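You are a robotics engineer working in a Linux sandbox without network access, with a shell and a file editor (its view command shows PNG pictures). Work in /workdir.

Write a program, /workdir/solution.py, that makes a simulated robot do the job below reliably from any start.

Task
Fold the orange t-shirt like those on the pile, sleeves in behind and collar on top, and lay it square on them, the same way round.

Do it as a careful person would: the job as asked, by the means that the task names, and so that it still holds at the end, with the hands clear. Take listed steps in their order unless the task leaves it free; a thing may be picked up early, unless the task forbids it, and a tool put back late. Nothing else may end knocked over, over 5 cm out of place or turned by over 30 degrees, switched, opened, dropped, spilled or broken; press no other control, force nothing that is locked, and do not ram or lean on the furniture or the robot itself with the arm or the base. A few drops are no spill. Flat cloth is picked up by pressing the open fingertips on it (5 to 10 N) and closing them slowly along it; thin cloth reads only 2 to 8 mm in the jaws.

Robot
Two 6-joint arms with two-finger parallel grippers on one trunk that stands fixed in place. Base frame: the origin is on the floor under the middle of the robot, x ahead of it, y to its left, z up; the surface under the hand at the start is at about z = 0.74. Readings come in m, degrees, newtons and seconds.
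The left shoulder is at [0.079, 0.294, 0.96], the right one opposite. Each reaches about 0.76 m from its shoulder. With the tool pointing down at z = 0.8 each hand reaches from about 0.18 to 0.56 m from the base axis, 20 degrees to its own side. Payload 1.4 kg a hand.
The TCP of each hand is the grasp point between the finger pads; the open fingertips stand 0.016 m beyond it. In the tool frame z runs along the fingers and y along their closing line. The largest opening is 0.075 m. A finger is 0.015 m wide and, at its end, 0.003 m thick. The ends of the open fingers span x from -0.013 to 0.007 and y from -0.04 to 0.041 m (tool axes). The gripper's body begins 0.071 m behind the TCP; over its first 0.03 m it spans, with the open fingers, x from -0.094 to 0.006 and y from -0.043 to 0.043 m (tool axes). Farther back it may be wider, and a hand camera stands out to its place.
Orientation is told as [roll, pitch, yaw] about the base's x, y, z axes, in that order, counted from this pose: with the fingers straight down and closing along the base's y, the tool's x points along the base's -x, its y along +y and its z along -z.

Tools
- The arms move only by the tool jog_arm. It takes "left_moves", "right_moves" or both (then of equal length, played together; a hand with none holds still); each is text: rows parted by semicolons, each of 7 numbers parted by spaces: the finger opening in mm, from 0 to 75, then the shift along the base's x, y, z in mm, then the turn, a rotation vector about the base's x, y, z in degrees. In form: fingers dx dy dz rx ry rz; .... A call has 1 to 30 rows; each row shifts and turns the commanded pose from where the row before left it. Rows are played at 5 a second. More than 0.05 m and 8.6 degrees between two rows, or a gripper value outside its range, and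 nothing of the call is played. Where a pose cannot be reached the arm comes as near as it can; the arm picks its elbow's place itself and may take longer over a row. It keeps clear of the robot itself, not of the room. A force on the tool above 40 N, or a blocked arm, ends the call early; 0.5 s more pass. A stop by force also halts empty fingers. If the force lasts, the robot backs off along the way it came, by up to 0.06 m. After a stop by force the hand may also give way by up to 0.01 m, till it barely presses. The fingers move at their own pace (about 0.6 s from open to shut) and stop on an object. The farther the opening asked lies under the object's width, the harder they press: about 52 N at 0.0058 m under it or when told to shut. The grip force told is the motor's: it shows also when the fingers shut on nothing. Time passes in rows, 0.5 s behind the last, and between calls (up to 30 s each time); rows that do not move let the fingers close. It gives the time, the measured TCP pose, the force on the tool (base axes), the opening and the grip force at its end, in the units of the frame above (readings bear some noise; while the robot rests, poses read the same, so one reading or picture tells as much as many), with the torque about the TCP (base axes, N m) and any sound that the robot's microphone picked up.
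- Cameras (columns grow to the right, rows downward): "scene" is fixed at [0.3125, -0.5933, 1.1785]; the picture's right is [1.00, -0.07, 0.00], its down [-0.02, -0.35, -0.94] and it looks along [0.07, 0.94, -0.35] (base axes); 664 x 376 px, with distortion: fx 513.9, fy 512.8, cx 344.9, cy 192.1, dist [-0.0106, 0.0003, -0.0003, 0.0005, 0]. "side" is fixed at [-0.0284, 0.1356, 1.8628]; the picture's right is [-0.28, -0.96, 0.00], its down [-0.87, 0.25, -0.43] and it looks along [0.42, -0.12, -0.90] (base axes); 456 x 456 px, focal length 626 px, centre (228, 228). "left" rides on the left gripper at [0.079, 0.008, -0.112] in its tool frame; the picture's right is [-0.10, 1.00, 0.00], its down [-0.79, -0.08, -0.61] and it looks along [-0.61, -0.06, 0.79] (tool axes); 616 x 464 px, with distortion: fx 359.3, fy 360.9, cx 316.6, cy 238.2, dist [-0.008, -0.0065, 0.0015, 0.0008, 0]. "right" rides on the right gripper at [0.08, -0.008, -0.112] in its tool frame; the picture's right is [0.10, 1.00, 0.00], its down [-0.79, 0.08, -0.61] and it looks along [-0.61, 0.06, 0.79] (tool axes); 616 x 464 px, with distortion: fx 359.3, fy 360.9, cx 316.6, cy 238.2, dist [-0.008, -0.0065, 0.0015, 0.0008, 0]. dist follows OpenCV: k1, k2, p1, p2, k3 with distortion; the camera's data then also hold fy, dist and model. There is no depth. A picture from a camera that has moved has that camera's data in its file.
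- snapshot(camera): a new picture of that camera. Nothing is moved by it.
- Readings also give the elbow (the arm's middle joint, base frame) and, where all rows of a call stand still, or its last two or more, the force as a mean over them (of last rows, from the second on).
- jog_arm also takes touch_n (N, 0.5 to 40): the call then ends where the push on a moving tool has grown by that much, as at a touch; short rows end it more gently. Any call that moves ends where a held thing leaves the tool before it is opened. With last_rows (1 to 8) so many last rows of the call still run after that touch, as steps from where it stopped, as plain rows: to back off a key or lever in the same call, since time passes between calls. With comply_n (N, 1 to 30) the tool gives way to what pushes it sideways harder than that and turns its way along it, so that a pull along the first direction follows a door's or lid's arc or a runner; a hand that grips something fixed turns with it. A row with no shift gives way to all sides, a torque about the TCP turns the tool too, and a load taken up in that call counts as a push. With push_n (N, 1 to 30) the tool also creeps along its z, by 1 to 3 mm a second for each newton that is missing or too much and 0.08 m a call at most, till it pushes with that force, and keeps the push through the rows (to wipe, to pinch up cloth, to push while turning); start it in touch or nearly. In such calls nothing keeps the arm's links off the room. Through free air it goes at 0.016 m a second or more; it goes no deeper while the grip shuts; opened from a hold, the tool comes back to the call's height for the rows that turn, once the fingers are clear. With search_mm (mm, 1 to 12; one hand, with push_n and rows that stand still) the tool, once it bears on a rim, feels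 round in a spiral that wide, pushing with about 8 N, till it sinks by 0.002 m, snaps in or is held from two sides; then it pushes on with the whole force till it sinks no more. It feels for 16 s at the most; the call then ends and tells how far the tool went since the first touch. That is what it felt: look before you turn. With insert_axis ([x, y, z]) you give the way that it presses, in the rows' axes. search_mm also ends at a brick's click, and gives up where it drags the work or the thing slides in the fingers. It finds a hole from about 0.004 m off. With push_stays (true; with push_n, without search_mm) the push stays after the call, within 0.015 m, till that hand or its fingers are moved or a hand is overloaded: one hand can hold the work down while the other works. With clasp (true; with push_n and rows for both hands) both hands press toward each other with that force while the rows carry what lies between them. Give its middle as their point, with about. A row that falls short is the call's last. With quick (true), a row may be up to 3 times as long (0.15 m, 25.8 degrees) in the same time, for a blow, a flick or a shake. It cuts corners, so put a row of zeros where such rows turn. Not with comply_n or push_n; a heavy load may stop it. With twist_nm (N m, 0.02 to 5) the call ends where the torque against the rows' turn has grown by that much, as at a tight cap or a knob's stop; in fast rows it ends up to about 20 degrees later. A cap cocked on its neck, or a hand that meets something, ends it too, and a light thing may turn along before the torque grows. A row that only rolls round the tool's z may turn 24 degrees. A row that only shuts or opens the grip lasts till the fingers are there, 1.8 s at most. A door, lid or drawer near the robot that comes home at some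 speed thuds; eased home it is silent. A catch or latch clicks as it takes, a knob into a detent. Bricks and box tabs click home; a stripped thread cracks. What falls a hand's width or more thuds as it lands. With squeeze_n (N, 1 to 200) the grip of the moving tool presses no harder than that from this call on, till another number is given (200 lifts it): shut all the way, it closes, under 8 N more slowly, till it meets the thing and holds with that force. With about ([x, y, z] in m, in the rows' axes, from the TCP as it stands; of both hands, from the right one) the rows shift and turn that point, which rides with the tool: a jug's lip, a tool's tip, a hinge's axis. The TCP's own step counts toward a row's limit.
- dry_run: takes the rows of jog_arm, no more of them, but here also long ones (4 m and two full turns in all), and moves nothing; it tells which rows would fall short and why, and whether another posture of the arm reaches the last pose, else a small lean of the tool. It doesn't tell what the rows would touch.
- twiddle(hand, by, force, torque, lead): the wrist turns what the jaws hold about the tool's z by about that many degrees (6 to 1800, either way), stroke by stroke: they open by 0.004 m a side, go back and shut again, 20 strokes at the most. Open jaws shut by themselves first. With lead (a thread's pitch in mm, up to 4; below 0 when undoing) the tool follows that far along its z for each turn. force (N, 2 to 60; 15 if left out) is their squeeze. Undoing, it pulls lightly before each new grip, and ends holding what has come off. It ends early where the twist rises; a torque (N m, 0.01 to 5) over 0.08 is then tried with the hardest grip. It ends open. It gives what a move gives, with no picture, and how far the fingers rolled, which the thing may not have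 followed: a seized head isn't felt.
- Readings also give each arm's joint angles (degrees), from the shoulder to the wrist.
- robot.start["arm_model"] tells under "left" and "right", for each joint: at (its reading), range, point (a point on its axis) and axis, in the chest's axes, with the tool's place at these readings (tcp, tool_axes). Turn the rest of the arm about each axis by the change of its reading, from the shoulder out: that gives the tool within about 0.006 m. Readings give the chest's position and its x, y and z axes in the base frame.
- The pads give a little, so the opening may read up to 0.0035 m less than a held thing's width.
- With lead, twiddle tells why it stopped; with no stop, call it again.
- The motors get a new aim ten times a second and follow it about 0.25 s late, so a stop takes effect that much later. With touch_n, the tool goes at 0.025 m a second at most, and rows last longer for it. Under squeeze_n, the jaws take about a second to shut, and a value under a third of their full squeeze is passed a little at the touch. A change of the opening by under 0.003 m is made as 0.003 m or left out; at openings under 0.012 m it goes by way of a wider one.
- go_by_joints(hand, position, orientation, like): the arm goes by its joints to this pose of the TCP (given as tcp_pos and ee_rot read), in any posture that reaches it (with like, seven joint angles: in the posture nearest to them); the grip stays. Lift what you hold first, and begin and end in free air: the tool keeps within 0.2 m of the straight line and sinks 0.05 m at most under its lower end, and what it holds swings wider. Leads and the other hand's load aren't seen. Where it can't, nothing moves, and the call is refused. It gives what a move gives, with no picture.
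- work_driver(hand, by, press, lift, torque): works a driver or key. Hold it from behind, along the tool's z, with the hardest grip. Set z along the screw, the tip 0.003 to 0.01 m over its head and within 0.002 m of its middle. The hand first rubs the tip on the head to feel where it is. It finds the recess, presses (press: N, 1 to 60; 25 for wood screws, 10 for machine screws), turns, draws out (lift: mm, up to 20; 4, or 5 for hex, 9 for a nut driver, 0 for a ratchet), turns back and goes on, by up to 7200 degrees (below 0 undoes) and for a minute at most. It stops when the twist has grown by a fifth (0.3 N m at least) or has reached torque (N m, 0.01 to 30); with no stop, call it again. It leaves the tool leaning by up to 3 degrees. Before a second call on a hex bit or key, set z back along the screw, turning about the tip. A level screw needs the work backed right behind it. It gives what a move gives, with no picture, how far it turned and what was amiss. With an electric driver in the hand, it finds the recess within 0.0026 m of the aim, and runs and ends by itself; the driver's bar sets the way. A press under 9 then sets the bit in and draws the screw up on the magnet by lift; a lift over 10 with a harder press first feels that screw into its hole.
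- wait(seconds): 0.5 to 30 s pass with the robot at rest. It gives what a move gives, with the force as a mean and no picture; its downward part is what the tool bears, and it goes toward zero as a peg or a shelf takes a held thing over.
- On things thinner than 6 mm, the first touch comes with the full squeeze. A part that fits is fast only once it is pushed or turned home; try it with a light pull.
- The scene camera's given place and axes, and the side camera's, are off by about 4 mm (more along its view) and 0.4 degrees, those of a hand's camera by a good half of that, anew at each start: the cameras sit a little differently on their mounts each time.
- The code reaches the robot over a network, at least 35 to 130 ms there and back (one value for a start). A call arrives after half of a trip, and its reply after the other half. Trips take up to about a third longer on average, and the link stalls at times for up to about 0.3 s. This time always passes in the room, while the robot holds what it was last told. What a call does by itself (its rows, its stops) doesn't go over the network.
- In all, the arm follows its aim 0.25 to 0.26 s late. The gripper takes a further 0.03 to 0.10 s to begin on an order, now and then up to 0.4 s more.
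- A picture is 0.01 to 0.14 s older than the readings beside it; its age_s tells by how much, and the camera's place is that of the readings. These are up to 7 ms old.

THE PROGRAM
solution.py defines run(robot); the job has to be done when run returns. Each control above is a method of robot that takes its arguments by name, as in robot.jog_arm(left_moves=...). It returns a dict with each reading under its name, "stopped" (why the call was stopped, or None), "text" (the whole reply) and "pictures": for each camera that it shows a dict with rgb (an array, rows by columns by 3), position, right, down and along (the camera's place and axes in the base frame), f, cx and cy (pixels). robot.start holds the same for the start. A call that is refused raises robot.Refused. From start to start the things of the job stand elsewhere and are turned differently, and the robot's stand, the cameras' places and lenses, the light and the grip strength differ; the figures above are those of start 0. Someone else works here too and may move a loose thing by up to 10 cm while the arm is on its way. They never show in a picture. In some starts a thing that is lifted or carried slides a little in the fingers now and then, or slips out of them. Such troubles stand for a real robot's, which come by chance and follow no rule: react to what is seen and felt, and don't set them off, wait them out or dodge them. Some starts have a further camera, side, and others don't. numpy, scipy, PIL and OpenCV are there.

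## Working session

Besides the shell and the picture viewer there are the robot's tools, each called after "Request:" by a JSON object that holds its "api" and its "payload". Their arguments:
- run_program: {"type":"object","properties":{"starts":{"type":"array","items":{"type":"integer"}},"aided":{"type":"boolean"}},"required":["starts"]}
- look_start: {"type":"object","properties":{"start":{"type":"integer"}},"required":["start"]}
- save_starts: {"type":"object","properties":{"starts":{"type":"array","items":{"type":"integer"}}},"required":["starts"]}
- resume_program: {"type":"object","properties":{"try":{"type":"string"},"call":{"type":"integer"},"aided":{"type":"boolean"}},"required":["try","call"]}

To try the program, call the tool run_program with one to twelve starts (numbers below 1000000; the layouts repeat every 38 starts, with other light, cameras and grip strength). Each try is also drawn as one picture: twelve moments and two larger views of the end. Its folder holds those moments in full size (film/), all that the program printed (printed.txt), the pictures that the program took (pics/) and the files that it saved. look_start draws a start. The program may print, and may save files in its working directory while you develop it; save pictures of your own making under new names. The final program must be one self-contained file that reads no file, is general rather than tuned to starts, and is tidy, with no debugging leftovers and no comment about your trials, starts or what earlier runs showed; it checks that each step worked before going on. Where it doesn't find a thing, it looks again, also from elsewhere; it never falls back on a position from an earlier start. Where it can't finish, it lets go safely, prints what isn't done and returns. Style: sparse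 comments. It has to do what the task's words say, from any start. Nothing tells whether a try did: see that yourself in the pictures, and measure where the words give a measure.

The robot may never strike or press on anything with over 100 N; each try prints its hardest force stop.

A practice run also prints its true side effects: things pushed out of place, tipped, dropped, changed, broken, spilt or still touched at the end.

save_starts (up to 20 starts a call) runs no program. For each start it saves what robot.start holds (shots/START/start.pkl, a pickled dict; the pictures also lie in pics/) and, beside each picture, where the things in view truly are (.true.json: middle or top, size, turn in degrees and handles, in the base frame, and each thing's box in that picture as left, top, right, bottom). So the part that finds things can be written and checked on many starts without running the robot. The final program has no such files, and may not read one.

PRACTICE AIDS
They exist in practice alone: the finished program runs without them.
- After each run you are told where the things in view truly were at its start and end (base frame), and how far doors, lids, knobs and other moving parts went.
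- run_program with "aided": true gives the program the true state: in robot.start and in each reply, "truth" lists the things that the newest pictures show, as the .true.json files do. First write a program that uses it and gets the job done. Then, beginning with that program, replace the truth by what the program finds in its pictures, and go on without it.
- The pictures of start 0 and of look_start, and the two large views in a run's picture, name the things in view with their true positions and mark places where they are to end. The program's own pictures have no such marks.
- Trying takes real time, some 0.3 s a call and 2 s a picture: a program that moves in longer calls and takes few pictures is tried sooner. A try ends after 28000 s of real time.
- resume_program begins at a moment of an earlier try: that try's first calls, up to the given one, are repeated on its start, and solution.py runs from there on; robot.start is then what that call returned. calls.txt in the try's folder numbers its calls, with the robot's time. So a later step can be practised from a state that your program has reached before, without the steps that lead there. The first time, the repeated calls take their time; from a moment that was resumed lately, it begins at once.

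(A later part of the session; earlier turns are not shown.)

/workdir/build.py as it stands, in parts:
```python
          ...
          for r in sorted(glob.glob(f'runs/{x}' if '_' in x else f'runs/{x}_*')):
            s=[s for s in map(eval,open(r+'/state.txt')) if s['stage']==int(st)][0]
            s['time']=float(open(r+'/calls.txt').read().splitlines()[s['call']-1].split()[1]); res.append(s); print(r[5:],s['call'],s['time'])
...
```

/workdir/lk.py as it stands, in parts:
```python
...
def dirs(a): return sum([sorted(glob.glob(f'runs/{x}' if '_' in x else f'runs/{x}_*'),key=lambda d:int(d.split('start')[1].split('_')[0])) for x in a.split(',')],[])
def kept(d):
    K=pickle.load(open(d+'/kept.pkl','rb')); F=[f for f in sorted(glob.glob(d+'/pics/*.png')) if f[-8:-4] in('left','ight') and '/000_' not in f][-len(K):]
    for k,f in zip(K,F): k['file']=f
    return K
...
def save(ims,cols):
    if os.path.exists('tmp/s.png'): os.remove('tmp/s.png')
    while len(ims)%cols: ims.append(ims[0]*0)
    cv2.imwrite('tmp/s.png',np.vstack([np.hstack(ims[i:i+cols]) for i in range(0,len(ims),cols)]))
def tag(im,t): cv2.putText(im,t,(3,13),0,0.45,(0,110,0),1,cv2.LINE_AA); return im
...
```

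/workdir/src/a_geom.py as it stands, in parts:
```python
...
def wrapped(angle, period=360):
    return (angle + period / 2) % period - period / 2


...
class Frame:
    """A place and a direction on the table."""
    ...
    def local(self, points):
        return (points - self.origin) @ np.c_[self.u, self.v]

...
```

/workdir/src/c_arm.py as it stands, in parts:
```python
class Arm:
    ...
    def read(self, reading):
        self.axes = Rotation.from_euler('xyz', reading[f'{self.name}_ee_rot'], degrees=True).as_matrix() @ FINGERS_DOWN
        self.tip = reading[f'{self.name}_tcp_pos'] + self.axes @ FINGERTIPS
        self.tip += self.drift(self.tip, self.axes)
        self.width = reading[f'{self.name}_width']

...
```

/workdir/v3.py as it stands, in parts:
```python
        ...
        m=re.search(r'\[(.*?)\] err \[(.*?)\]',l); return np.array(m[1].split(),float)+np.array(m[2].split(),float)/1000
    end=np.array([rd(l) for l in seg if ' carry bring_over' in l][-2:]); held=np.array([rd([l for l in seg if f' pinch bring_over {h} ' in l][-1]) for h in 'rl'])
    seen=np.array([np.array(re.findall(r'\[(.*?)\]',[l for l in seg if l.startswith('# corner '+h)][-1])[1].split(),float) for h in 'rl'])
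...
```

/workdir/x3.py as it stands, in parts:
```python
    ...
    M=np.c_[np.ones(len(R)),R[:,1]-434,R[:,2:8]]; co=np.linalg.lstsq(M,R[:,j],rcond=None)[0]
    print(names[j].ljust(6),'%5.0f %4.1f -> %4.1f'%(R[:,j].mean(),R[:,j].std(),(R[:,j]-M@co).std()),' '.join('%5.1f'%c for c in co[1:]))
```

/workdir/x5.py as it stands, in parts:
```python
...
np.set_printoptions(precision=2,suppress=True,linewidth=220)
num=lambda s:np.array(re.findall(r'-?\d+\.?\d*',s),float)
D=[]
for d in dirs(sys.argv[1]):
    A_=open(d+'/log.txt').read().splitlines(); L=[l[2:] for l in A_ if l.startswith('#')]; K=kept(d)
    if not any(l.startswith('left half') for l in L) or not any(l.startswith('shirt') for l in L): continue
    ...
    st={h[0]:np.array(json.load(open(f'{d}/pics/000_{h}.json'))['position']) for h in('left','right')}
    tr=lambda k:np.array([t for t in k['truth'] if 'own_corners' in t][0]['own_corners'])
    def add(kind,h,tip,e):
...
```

View /workdir/runs/055_start4569/film.png

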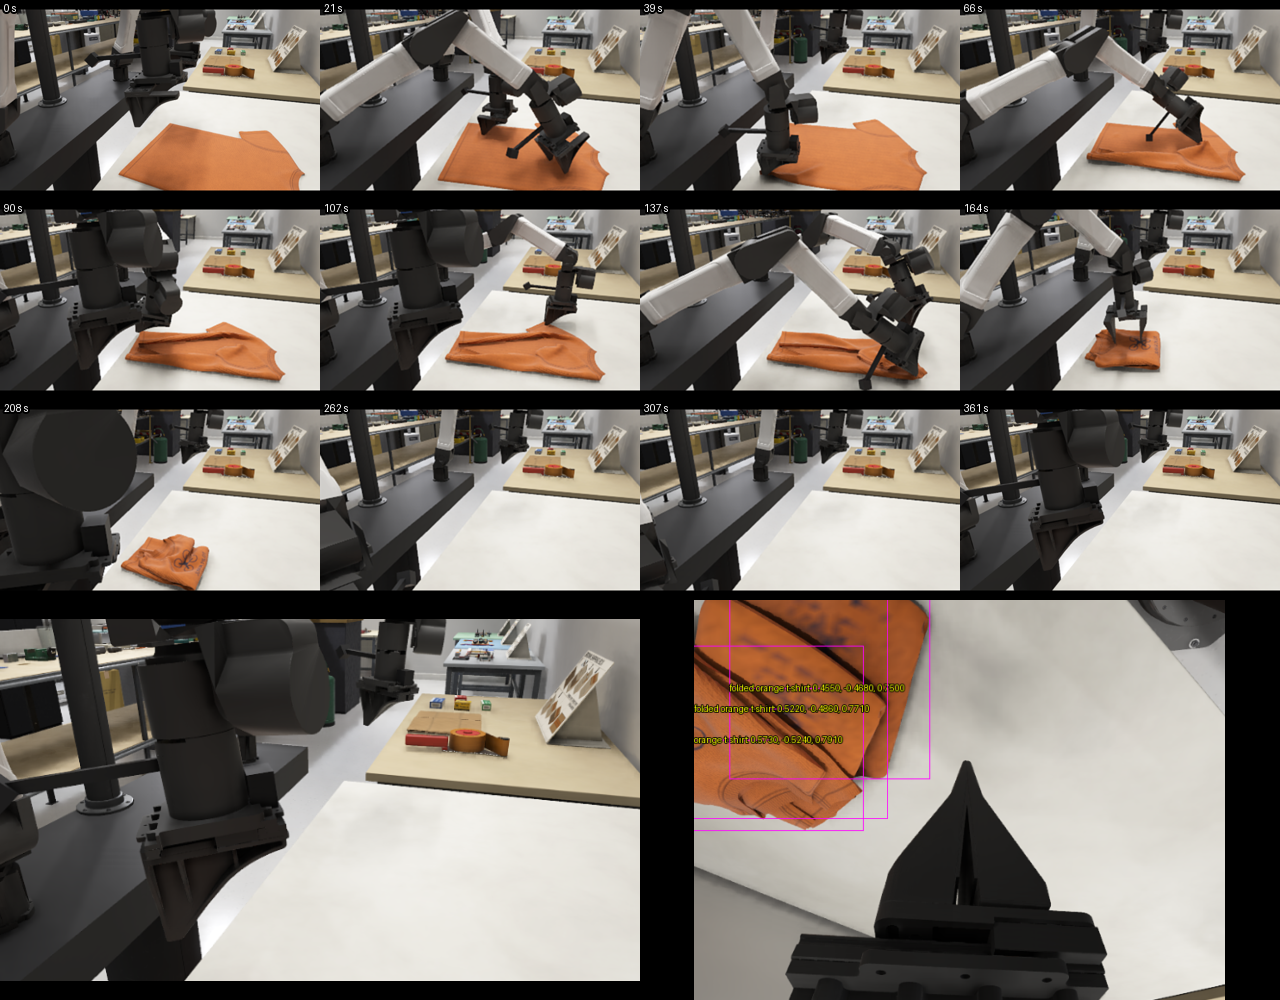

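```bash
cd /workdir; python3 lk.py 055_start4569 4 "[-4:]" "x=(0.66,0.18),y=(0.2,-0.24),res=0.0013,h=0.012"; cp tmp/s.png tmp/s1.png; cat w2.py; python3 w2.py 055_start4569 '[:8]' 4 0.6
```

```text
# last pictures of runs:  w2.py RUN first count cols
from lk import *
ims=[]
for d in dirs(sys.argv[1]):
    K=kept(d)
    for k in eval('K'+sys.argv[2]): ims.append(tag(cv2.resize(cv2.imread(k['file'])[::-1,::-1],None,fx=float(sys.argv[4]),fy=float(sys.argv[4]),interpolation=cv2.INTER_AREA),f"{d[14:]} #{k['n']}"))
save(ims,int(sys.argv[3]))
```

View /workdir/tmp/s1.png

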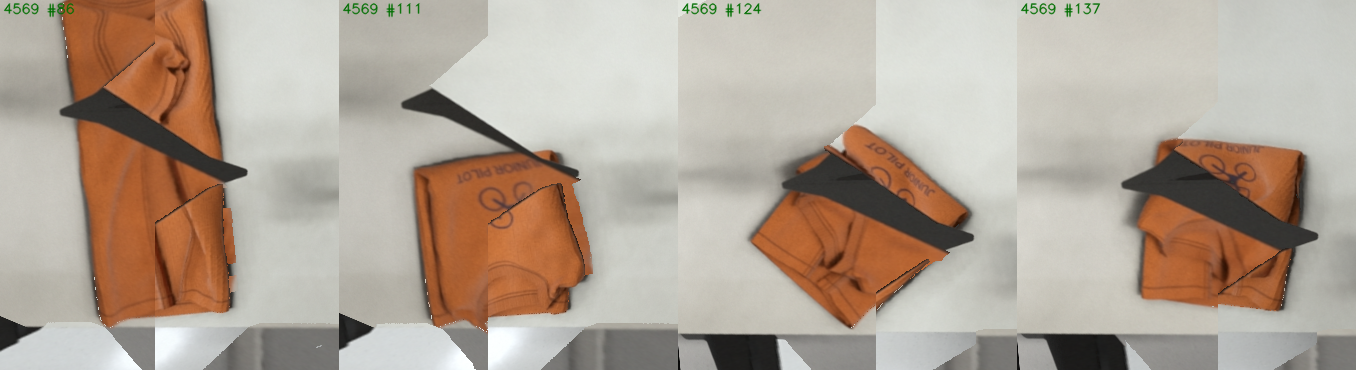

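View /workdir/tmp/s.png

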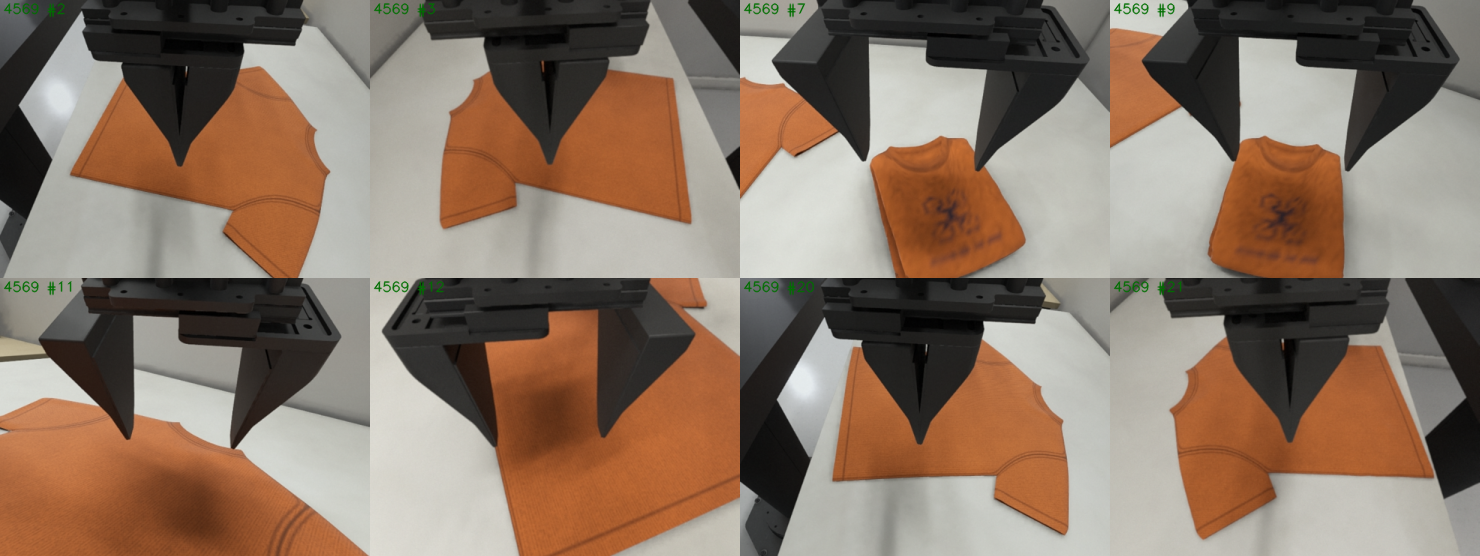

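```bash
cd /workdir; cat > x6.py <<'E'
from lk import *
import re
np.set_printoptions(precision=0,suppress=True,linewidth=220)
num=lambda s:np.array(re.findall(r'-?\d+\.?\d*',s),float)
R=[]
for d in dirs(sys.argv[1]):
    A_=open(d+'/log.txt').read().splitlines(); L=[l[2:] for l in A_ if l.startswith('#')]; K=kept(d)
    S={int(l.split()[1]):eval(l[l.index('{'):]) for l in L if l.startswith('STAGE')}
    sk=np.array([eval(l) for l in open(d+'/state.txt')][0]['skew']); st=[num(l) for l in L if l.startswith('strip')]; pk=[num(l) for l in L if l.startswith('packet')]
    H=num([l for l in L if l.startswith('held')][-1]); F=Frame(np.r_[H[:2],0],H[2]); loc=lambda s,k:F.local(np.array(S[s][k]))*1000
    hem2,hem3=loc(2,'own_corners')[:2].mean(0),loc(3,'own_corners')[:2].mean(0); n2,n3=loc(2,'neck'),loc(3,'neck')
    sv=[l for l in A_ if ' shove turn_packet' in l][:2]; y=[num(l[l.index('err'):])[:9] for l in sv]
    hand=y[1][5]-y[0][5]; got=wrapped(pk[0][2]-st[-1][2]-180-hand*0.75,90)+hand*0.75
    r=np.r_[sk[:,:2].ravel(),(n3-hem3)-[0,(n2-hem2)[1]],hem3-hem2,st[-1][2]-st[-2][2],st[-2][4]*1000,st[-1][4]*1000,pk[-1][4]*1000,hand,got/hand*100,y[1][:5]]
    R.append(r)
    if len(sys.argv)>2: print(d[5:].replace('_start',':').ljust(9),r[:4],'top',r[4:6],'hem',r[6:8],'yaw %2.0f'%r[8],'W',r[9:12],'spin',r[12:14],'err',r[14:],len(pk))
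R=np.array(R); names='rp rr lp lr top_u top_v hem_u hem_v yaw W0 W1 W2 hand got ex ey ez roll pitch'.split()
for j in (4,5,6,7,8,9,10,11,13,14,15,17,18):
    M=np.c_[np.ones(len(R)),R[:,:4]]; co=np.linalg.lstsq(M,R[:,j],rcond=None)[0]
    print(names[j].ljust(6),'%5.0f %4.1f -> %4.1f'%(R[:,j].mean(),R[:,j].std(),(R[:,j]-M@co).std()),' '.join('%5.1f'%c for c in co))
E
python3 x6.py 049,051,052; python3 x6.py 055 1; python3 x6.py 049_start3049,051_start3809,052_start4185,049_start3040 1 | head -4
```

```text
top_u    -18 11.5 -> 10.0 -16.7   0.7  -1.6  -1.4  -1.5
top_v    -13 18.0 -> 15.0  -6.0   0.2   2.3  -2.4  -6.0
hem_u     -1  9.6 ->  8.7  -2.2  -0.9   1.1   1.0   0.4
hem_v      3  7.0 ->  6.8   3.7   0.2  -0.7   0.2  -0.8
yaw       -0  2.2 ->  2.1   0.1  -0.0   0.4  -0.0  -0.1
W0       169  9.1 ->  7.5 167.6   0.7  -0.4   1.9   1.7
W1       190 11.0 ->  8.5 187.4   0.7  -0.5   2.7   1.9
W2       186  9.7 ->  6.3 185.1   1.6  -1.2   2.6   1.5
got       83 10.4 ->  6.1  88.9   2.4   1.7  -0.6  -0.7
ex        12  8.7 ->  6.4   9.8  -0.8  -1.8   1.0  -1.8
ey        28  7.4 ->  4.5  24.9  -1.3  -1.8   0.2  -1.2
roll       5  1.9 ->  1.2   4.5  -0.3  -0.4   0.1  -0.3
pitch     -2  1.6 ->  1.2  -1.2   0.1   0.4  -0.3   0.2
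055:4560  [-4. -3.  1.  2.] top [-29. -30.] hem [ 3. 16.] yaw -2 W [177. 209. 208.] spin [-81.  66.] err [12. 26. 32.  5. -3.] 1
055:4562  [ 4. -1. -2.  0.] top [-27.  -4.] hem [1. 6.] yaw -5 W [169. 192. 189.] spin [-73.  98.] err [ 1. 17. 28.  3.  0.] 1
055:4565  [-7. -2.  2. -2.] top [-13.  -1.] hem [-4.  8.] yaw  1 W [177. 190. 191.] spin [-75.  72.] err [20. 37. 34.  6. -4.] 1
055:4567  [-1.  1.  0.  0.] top [-24.  -1.] hem [9. 0.] yaw  4 W [162. 179. 182.] spin [-95.  88.] err [ 4. 24. 31.  4.  0.] 1
055:4569  [-9.  1.  3.  1.] top [-0. -9.] hem [-3.  6.] yaw  4 W [173. 196. 209.] spin [-119.   43.] err [31. 26. 38.  7. -4.] 2
055:4573  [-4. -0.  2. -1.] top [-18. -54.] hem [7. 0.] yaw -1 W [145. 174. 175.] spin [-84.  84.] err [ 4. 23. 32.  4. -1.] 1
055:4575  [ 2. -3.  2.  0.] top [-19.  -9.] hem [-9.  6.] yaw -4 W [155. 188. 188.] spin [-83.  83.] err [ 7. 21. 30.  4. -2.] 1
055:4581  [ 1.  1. -5.  1.] top [12.  7.] hem [-12.   4.] yaw  1 W [157. 169. 174.] spin [-106.   97.] err [-3. 19. 28.  3.  2.] 1
055:4587  [-4. -2. -3.  2.] top [-39.  -2.] hem [0. 0.] yaw -3 W [166. 182. 180.] spin [-103.   77.] err [20. 37. 33.  8. -2.] 1
055:4590  [-6. -2. -3. -0.] top [10. -2.] hem [6. 5.] yaw  2 W [175. 196. 192.] spin [-102.   74.] err [18. 37. 35.  8. -2.] 1
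055:4595  [-1. -2.  3. -1.] top [-26. -31.] hem [ 6. 20.] yaw -8 W [168. 197. 191.] spin [-102.   70.] err [29. 37. 35.  8. -4.] 1
055:4597  [-1. -1.  5.  2.] top [-31. -60.] hem [ 8. -2.] yaw  2 W [170. 189. 192.] spin [-104.   84.] err [15. 23. 33.  5. -3.] 1
top_u    -17 15.5 -> 10.9 -13.3  -1.3   4.5  -2.1  -3.2
top_v    -16 21.2 -> 13.9 -13.5  -0.8   1.3  -5.6  -2.8
hem_u      1  6.4 ->  6.0   0.1  -0.1  -0.2   0.8   0.2
hem_v      6  6.4 ->  5.6   4.0  -0.1  -1.7   0.1  -0.8
yaw       -1  3.5 ->  2.3  -0.6  -0.4   1.4   0.0   0.4
W0       166  9.4 ->  7.8 160.6  -1.4  -1.4  -0.1   2.1
W1       188 10.6 ->  7.9 181.4  -0.9  -3.4   0.9   1.9
W2       189 10.6 ->  7.8 183.1  -1.3  -1.1   1.3   2.9
got       78 14.3 ->  6.8  88.2   3.2   0.8  -1.4  -2.3
ex        13 10.4 ->  6.6   6.1  -1.9  -1.5   1.0   1.0
ey        27  7.3 ->  4.2  21.9  -1.3  -2.3  -0.6  -0.8
roll       5  1.8 ->  1.2   4.0  -0.4  -0.4  -0.1   0.2
pitch     -2  1.8 ->  0.7  -0.6   0.3   0.5  -0.3  -0.1
049:3049  [-8.  0.  4.  0.] top [-38.   2.] hem [1. 5.] yaw  1 W [163. 187. 179.] spin [-116.   66.] err [19. 35. 36.  8. -2.] 2
051:3809  [-8.  0.  4.  1.] top [-35. -10.] hem [13.  1.] yaw  4 W [174. 192. 177.] spin [-115.   58.] err [25. 39. 38.  9. -2.] 2
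052:4185  [-7. -2.  1. -2.] top [-18.  -2.] hem [-2. 12.] yaw -1 W [171. 190. 185.] spin [-75.  77.] err [22. 40. 37.  7. -5.] 1
049:3040  [-4. -3.  1.  2.] top [-32. -35.] hem [18. -2.] yaw  0 W [171. 192. 191.] spin [-77.  75.] err [15. 36. 34.  7. -3.] 1
```

```bash
cd /workdir; cat > x7.py <<'E'
from lk import *
import re
np.set_printoptions(precision=0,suppress=True,linewidth=220)
num=lambda s:np.array(re.findall(r'-?\d+\.?\d*',s),float)
R=[]
for d in dirs(sys.argv[1]):
    A_=open(d+'/log.txt').read().splitlines(); L=[l[2:] for l in A_ if l.startswith('#')]
    S={int(l.split()[1]):eval(l[l.index('{'):]) for l in L if l.startswith('STAGE')}
    sk=np.array([eval(l) for l in open(d+'/state.txt')][0]['skew']); st=[num(l) for l in L if l.startswith('strip')]
    H=num([l for l in L if l.startswith('held')][-1]); F=Frame(np.r_[H[:2],0],H[2]); loc=lambda s,k,F=F:F.local(np.array(S[s][k]))*1000
    B=Frame(np.r_[st[-1][:2],0],st[-1][2]); c=[l for l in A_ if ' carry bring_over' in l][-2:]; tips=np.array([(lambda x:x[:3]+x[3:6]/1000)(num(l[l.index('['):])) for l in c]); T=F.local(tips)*1000
    e=[l for l in A_ if l.startswith('# END')]; fin=np.zeros(2)
    if e: s,p=eval(e[0][6:].replace('} {','},{')); fin=Frame(np.array(p['centre']),p['yaw']+90).local(np.array(s['neck']))*1000
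    w=[float(l.split()[-1])*1000 for l in c]
    r=np.r_[sk[:,:2].ravel(),loc(2,'neck'),loc(3,'neck'),loc(3,'neck',B)[1],T[:,1].mean(),T[1,1]-T[0,1],(H[5]-H[3])*1000,fin[1],w]
    R.append(r)
    if len(sys.argv)>2: print(d[5:].replace('_start',':').ljust(9),r[:4],'n2',r[4:6],'n3',r[6:8],'inbox %3.0f'%r[8],'hands mid,span,du',r[9:12],'final %3.0f'%r[12],w)
R=np.array(R); names='rp rr lp lr n2u n2v n3u n3v inbox mid span du final'.split()
for j in range(4,13):
    M=np.c_[np.ones(len(R)),R[:,:4]]; co=np.linalg.lstsq(M,R[:,j],rcond=None)[0]
    print(names[j].ljust(6),'%5.0f %4.1f -> %4.1f'%(R[:,j].mean(),R[:,j].std(),(R[:,j]-M@co).std()),' '.join('%5.1f'%c for c in co))
M=np.c_[np.ones(len(R)),R[:,[5,9,10,11,13,14]]]; co=np.linalg.lstsq(M,R[:,7],rcond=None)[0]; print('n3v on n2v mid span du wr wl',co.round(2).tolist(),(R[:,7]-M@co).std())
E
python3 x7.py 049,051,052; python3 x7.py 055 1; python3 lk.py 055 6 "[-2:-1]" "x=(0.54,0.17),y=(0.19,-0.15),res=0.0013,h=0.012"
```

```text
n2u      423  6.2 ->  5.9 424.6   0.4   0.9  -0.1  -0.2
n2v       10 18.0 -> 15.7   4.1  -0.3  -1.8   2.6   4.2
n3u       -8  8.3 ->  7.7  -5.4   0.5   0.4  -0.1  -2.2
n3v        0  9.1 ->  8.5   1.8   0.1  -0.2   0.4  -2.5
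inbox      2  6.5 ->  6.3   3.8   0.0   0.6   0.1  -1.3
mid       -0  0.9 ->  0.8  -0.3   0.0  -0.2   0.0   0.0
span     120  7.3 ->  7.2 120.0  -0.1   0.2   0.3  -0.1
du        12 12.1 -> 10.6  16.0   1.6   1.1  -0.5  -0.7
final      0 10.4 ->  9.6  -1.6  -1.1   0.5   0.5   0.4
n3v on n2v mid span du wr wl [-23.1, 0.02, -0.85, 0.18, 0.41, -2.78, 1.96] 6.3693807460313066
055:4560  [-4. -3.  1.  2.] n2 [429.  -1.] n3 [-12. -14.] inbox  -9 hands mid,span,du [  0. 130.  12.] final  26 [4.3, 3.1]
055:4562  [ 4. -1. -2.  0.] n2 [424.  -2.] n3 [-17.   0.] inbox   1 hands mid,span,du [  1. 117.   7.] final  -9 [4.0, 2.9]
055:4565  [-7. -2.  2. -2.] n2 [426.   5.] n3 [-2. 12.] inbox  15 hands mid,span,du [ -0. 127.  20.] final   0 [3.8, 3.4]
055:4567  [-1.  1.  0.  0.] n2 [430.   6.] n3 [-4.  5.] inbox  10 hands mid,span,du [ -0. 119.  14.] final   2 [3.3, 3.7]
055:4569  [-9.  1.  3.  1.] n2 [421.   3.] n3 [ 7. -1.] inbox   8 hands mid,span,du [ -3. 136.  16.] final  27 [2.4, 2.7]
055:4573  [-4. -0.  2. -1.] n2 [411.  43.] n3 [-11. -10.] inbox  -5 hands mid,span,du [ -1. 104.   2.] final   1 [2.4, 2.4]
055:4575  [ 2. -3.  2.  0.] n2 [432.  -8.] n3 [ -2. -11.] inbox -20 hands mid,span,du [  0. 108.  -1.] final  25 [3.2, 2.0]
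055:4581  [ 1.  1. -5.  1.] n2 [423.   5.] n3 [18. 16.] inbox  14 hands mid,span,du [  0. 114.  22.] final -26 [3.5, 3.5]
055:4587  [-4. -2. -3.  2.] n2 [424.  12.] n3 [-26.  10.] inbox   3 hands mid,span,du [  0. 110.  31.] final  -6 [2.3, 3.8]
055:4590  [-6. -2. -3. -0.] n2 [429.   1.] n3 [28.  4.] inbox   8 hands mid,span,du [  1. 123.  11.] final  -4 [2.6, 2.1]
055:4595  [-1. -2.  3. -1.] n2 [428.   1.] n3 [ -8. -10.] inbox -15 hands mid,span,du [  1. 107.   2.] final   1 [3.1, 2.3]
055:4597  [-1. -1.  5.  2.] n2 [415.  67.] n3 [-21.   5.] inbox   4 hands mid,span,du [  2. 120.  19.] final  25 [2.9, 1.8]
n2u      424  6.1 ->  5.1 422.9   0.0  -1.8  -0.8  -0.5
n2v       11 20.9 -> 17.0  12.0   0.4   2.9   3.9   4.0
n3u       -4 15.1 -> 11.6  -2.1  -1.3   2.8  -2.2  -3.5
n3v        0  9.5 ->  7.3   2.5  -0.5   2.5  -1.6   0.4
inbox      1 10.8 ->  6.5   3.1  -1.3   4.3  -1.4   0.1
mid        0  1.2 ->  0.8   0.1   0.2  -0.4  -0.0   0.0
span     118  9.3 ->  6.8 114.4  -1.6   1.4   0.2   2.4
du        13  9.0 ->  6.0  10.0  -1.3   1.1  -1.1   3.8
final      5 16.2 ->  7.5  -3.0  -0.8  -2.5   4.3   4.8
n3v on n2v mid span du wr wl [-1.68, -0.05, 1.41, -0.05, 0.83, -1.24, 0.77] 5.584136308848516
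```

View /workdir/tmp/s.png

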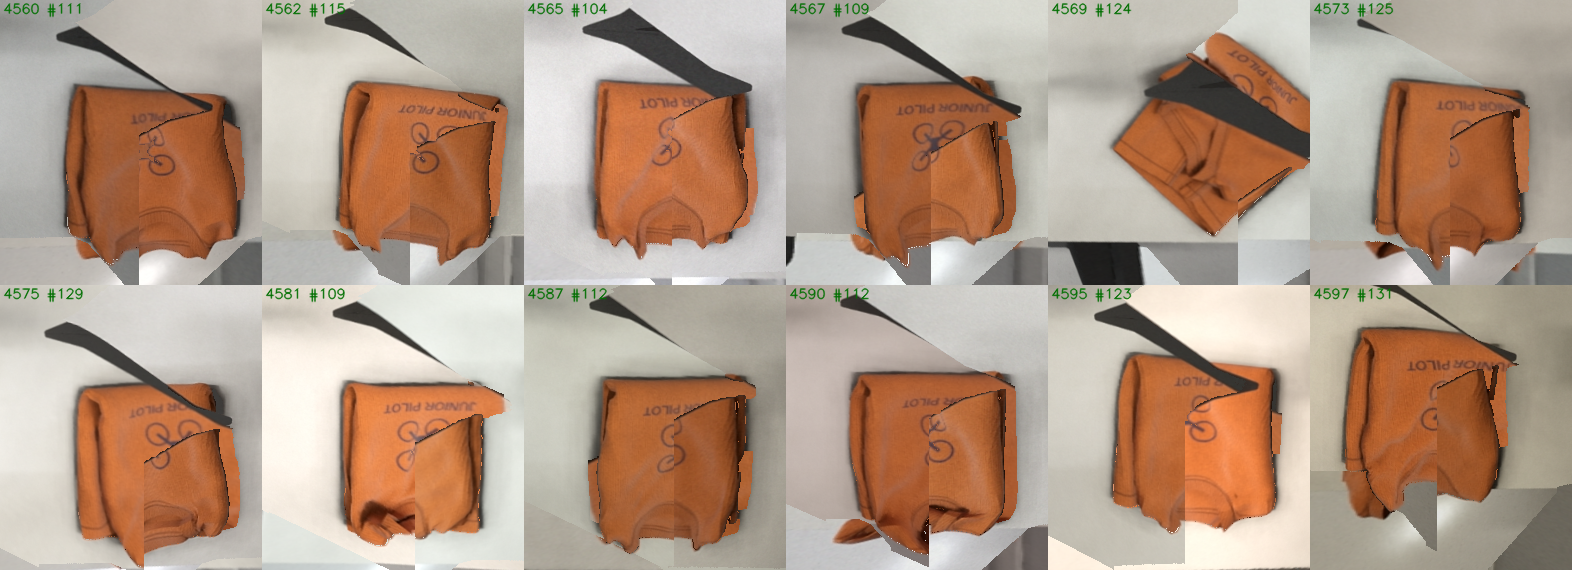

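```bash
cd /workdir; cat > x8.py <<'E'
from lk import *
ims=[]
for k in kept(sys.argv[1]):
    if k['n'] in eval(sys.argv[2]):
        ims.append(tag(cv2.resize(cv2.imread(k['file'])[::-1,::-1],None,fx=0.7,fy=0.7,interpolation=cv2.INTER_AREA),f"#{k['n']}"))
        print(k['n'],[(t['centre'],t.get('yaw')) for t in k['truth']])
save(ims,int(sys.argv[3]))
E
python3 x8.py runs/055_start4569 'range(155,189)' 3
```

```text
156 [([0.474, -0.501, 0.793], None), ([0.421, -0.48, 0.771], -71.0), ([0.429, -0.47, 0.75], -74.0)]
159 [([0.475, -0.5, 0.793], None), ([0.421, -0.48, 0.771], -71.0), ([0.429, -0.47, 0.75], -74.0)]
164 [([0.475, -0.5, 0.79], None), ([0.421, -0.48, 0.768], -71.0), ([0.429, -0.47, 0.75], -74.0)]
171 [([0.486, -0.502, 0.79], None), ([0.432, -0.48, 0.769], -74.0), ([0.436, -0.469, 0.75], -75.0)]
178 [([0.505, -0.507, 0.789], None), ([0.447, -0.467, 0.75], -77.0), ([0.451, -0.48, 0.768], -78.0)]
182 [([0.53, -0.512, 0.791], None), ([0.477, -0.48, 0.771], -81.0), ([0.456, -0.467, 0.75], -79.0)]
187 [([0.53, -0.512, 0.791], None), ([0.456, -0.467, 0.75], -79.0), ([0.477, -0.48, 0.771], -81.0)]
```

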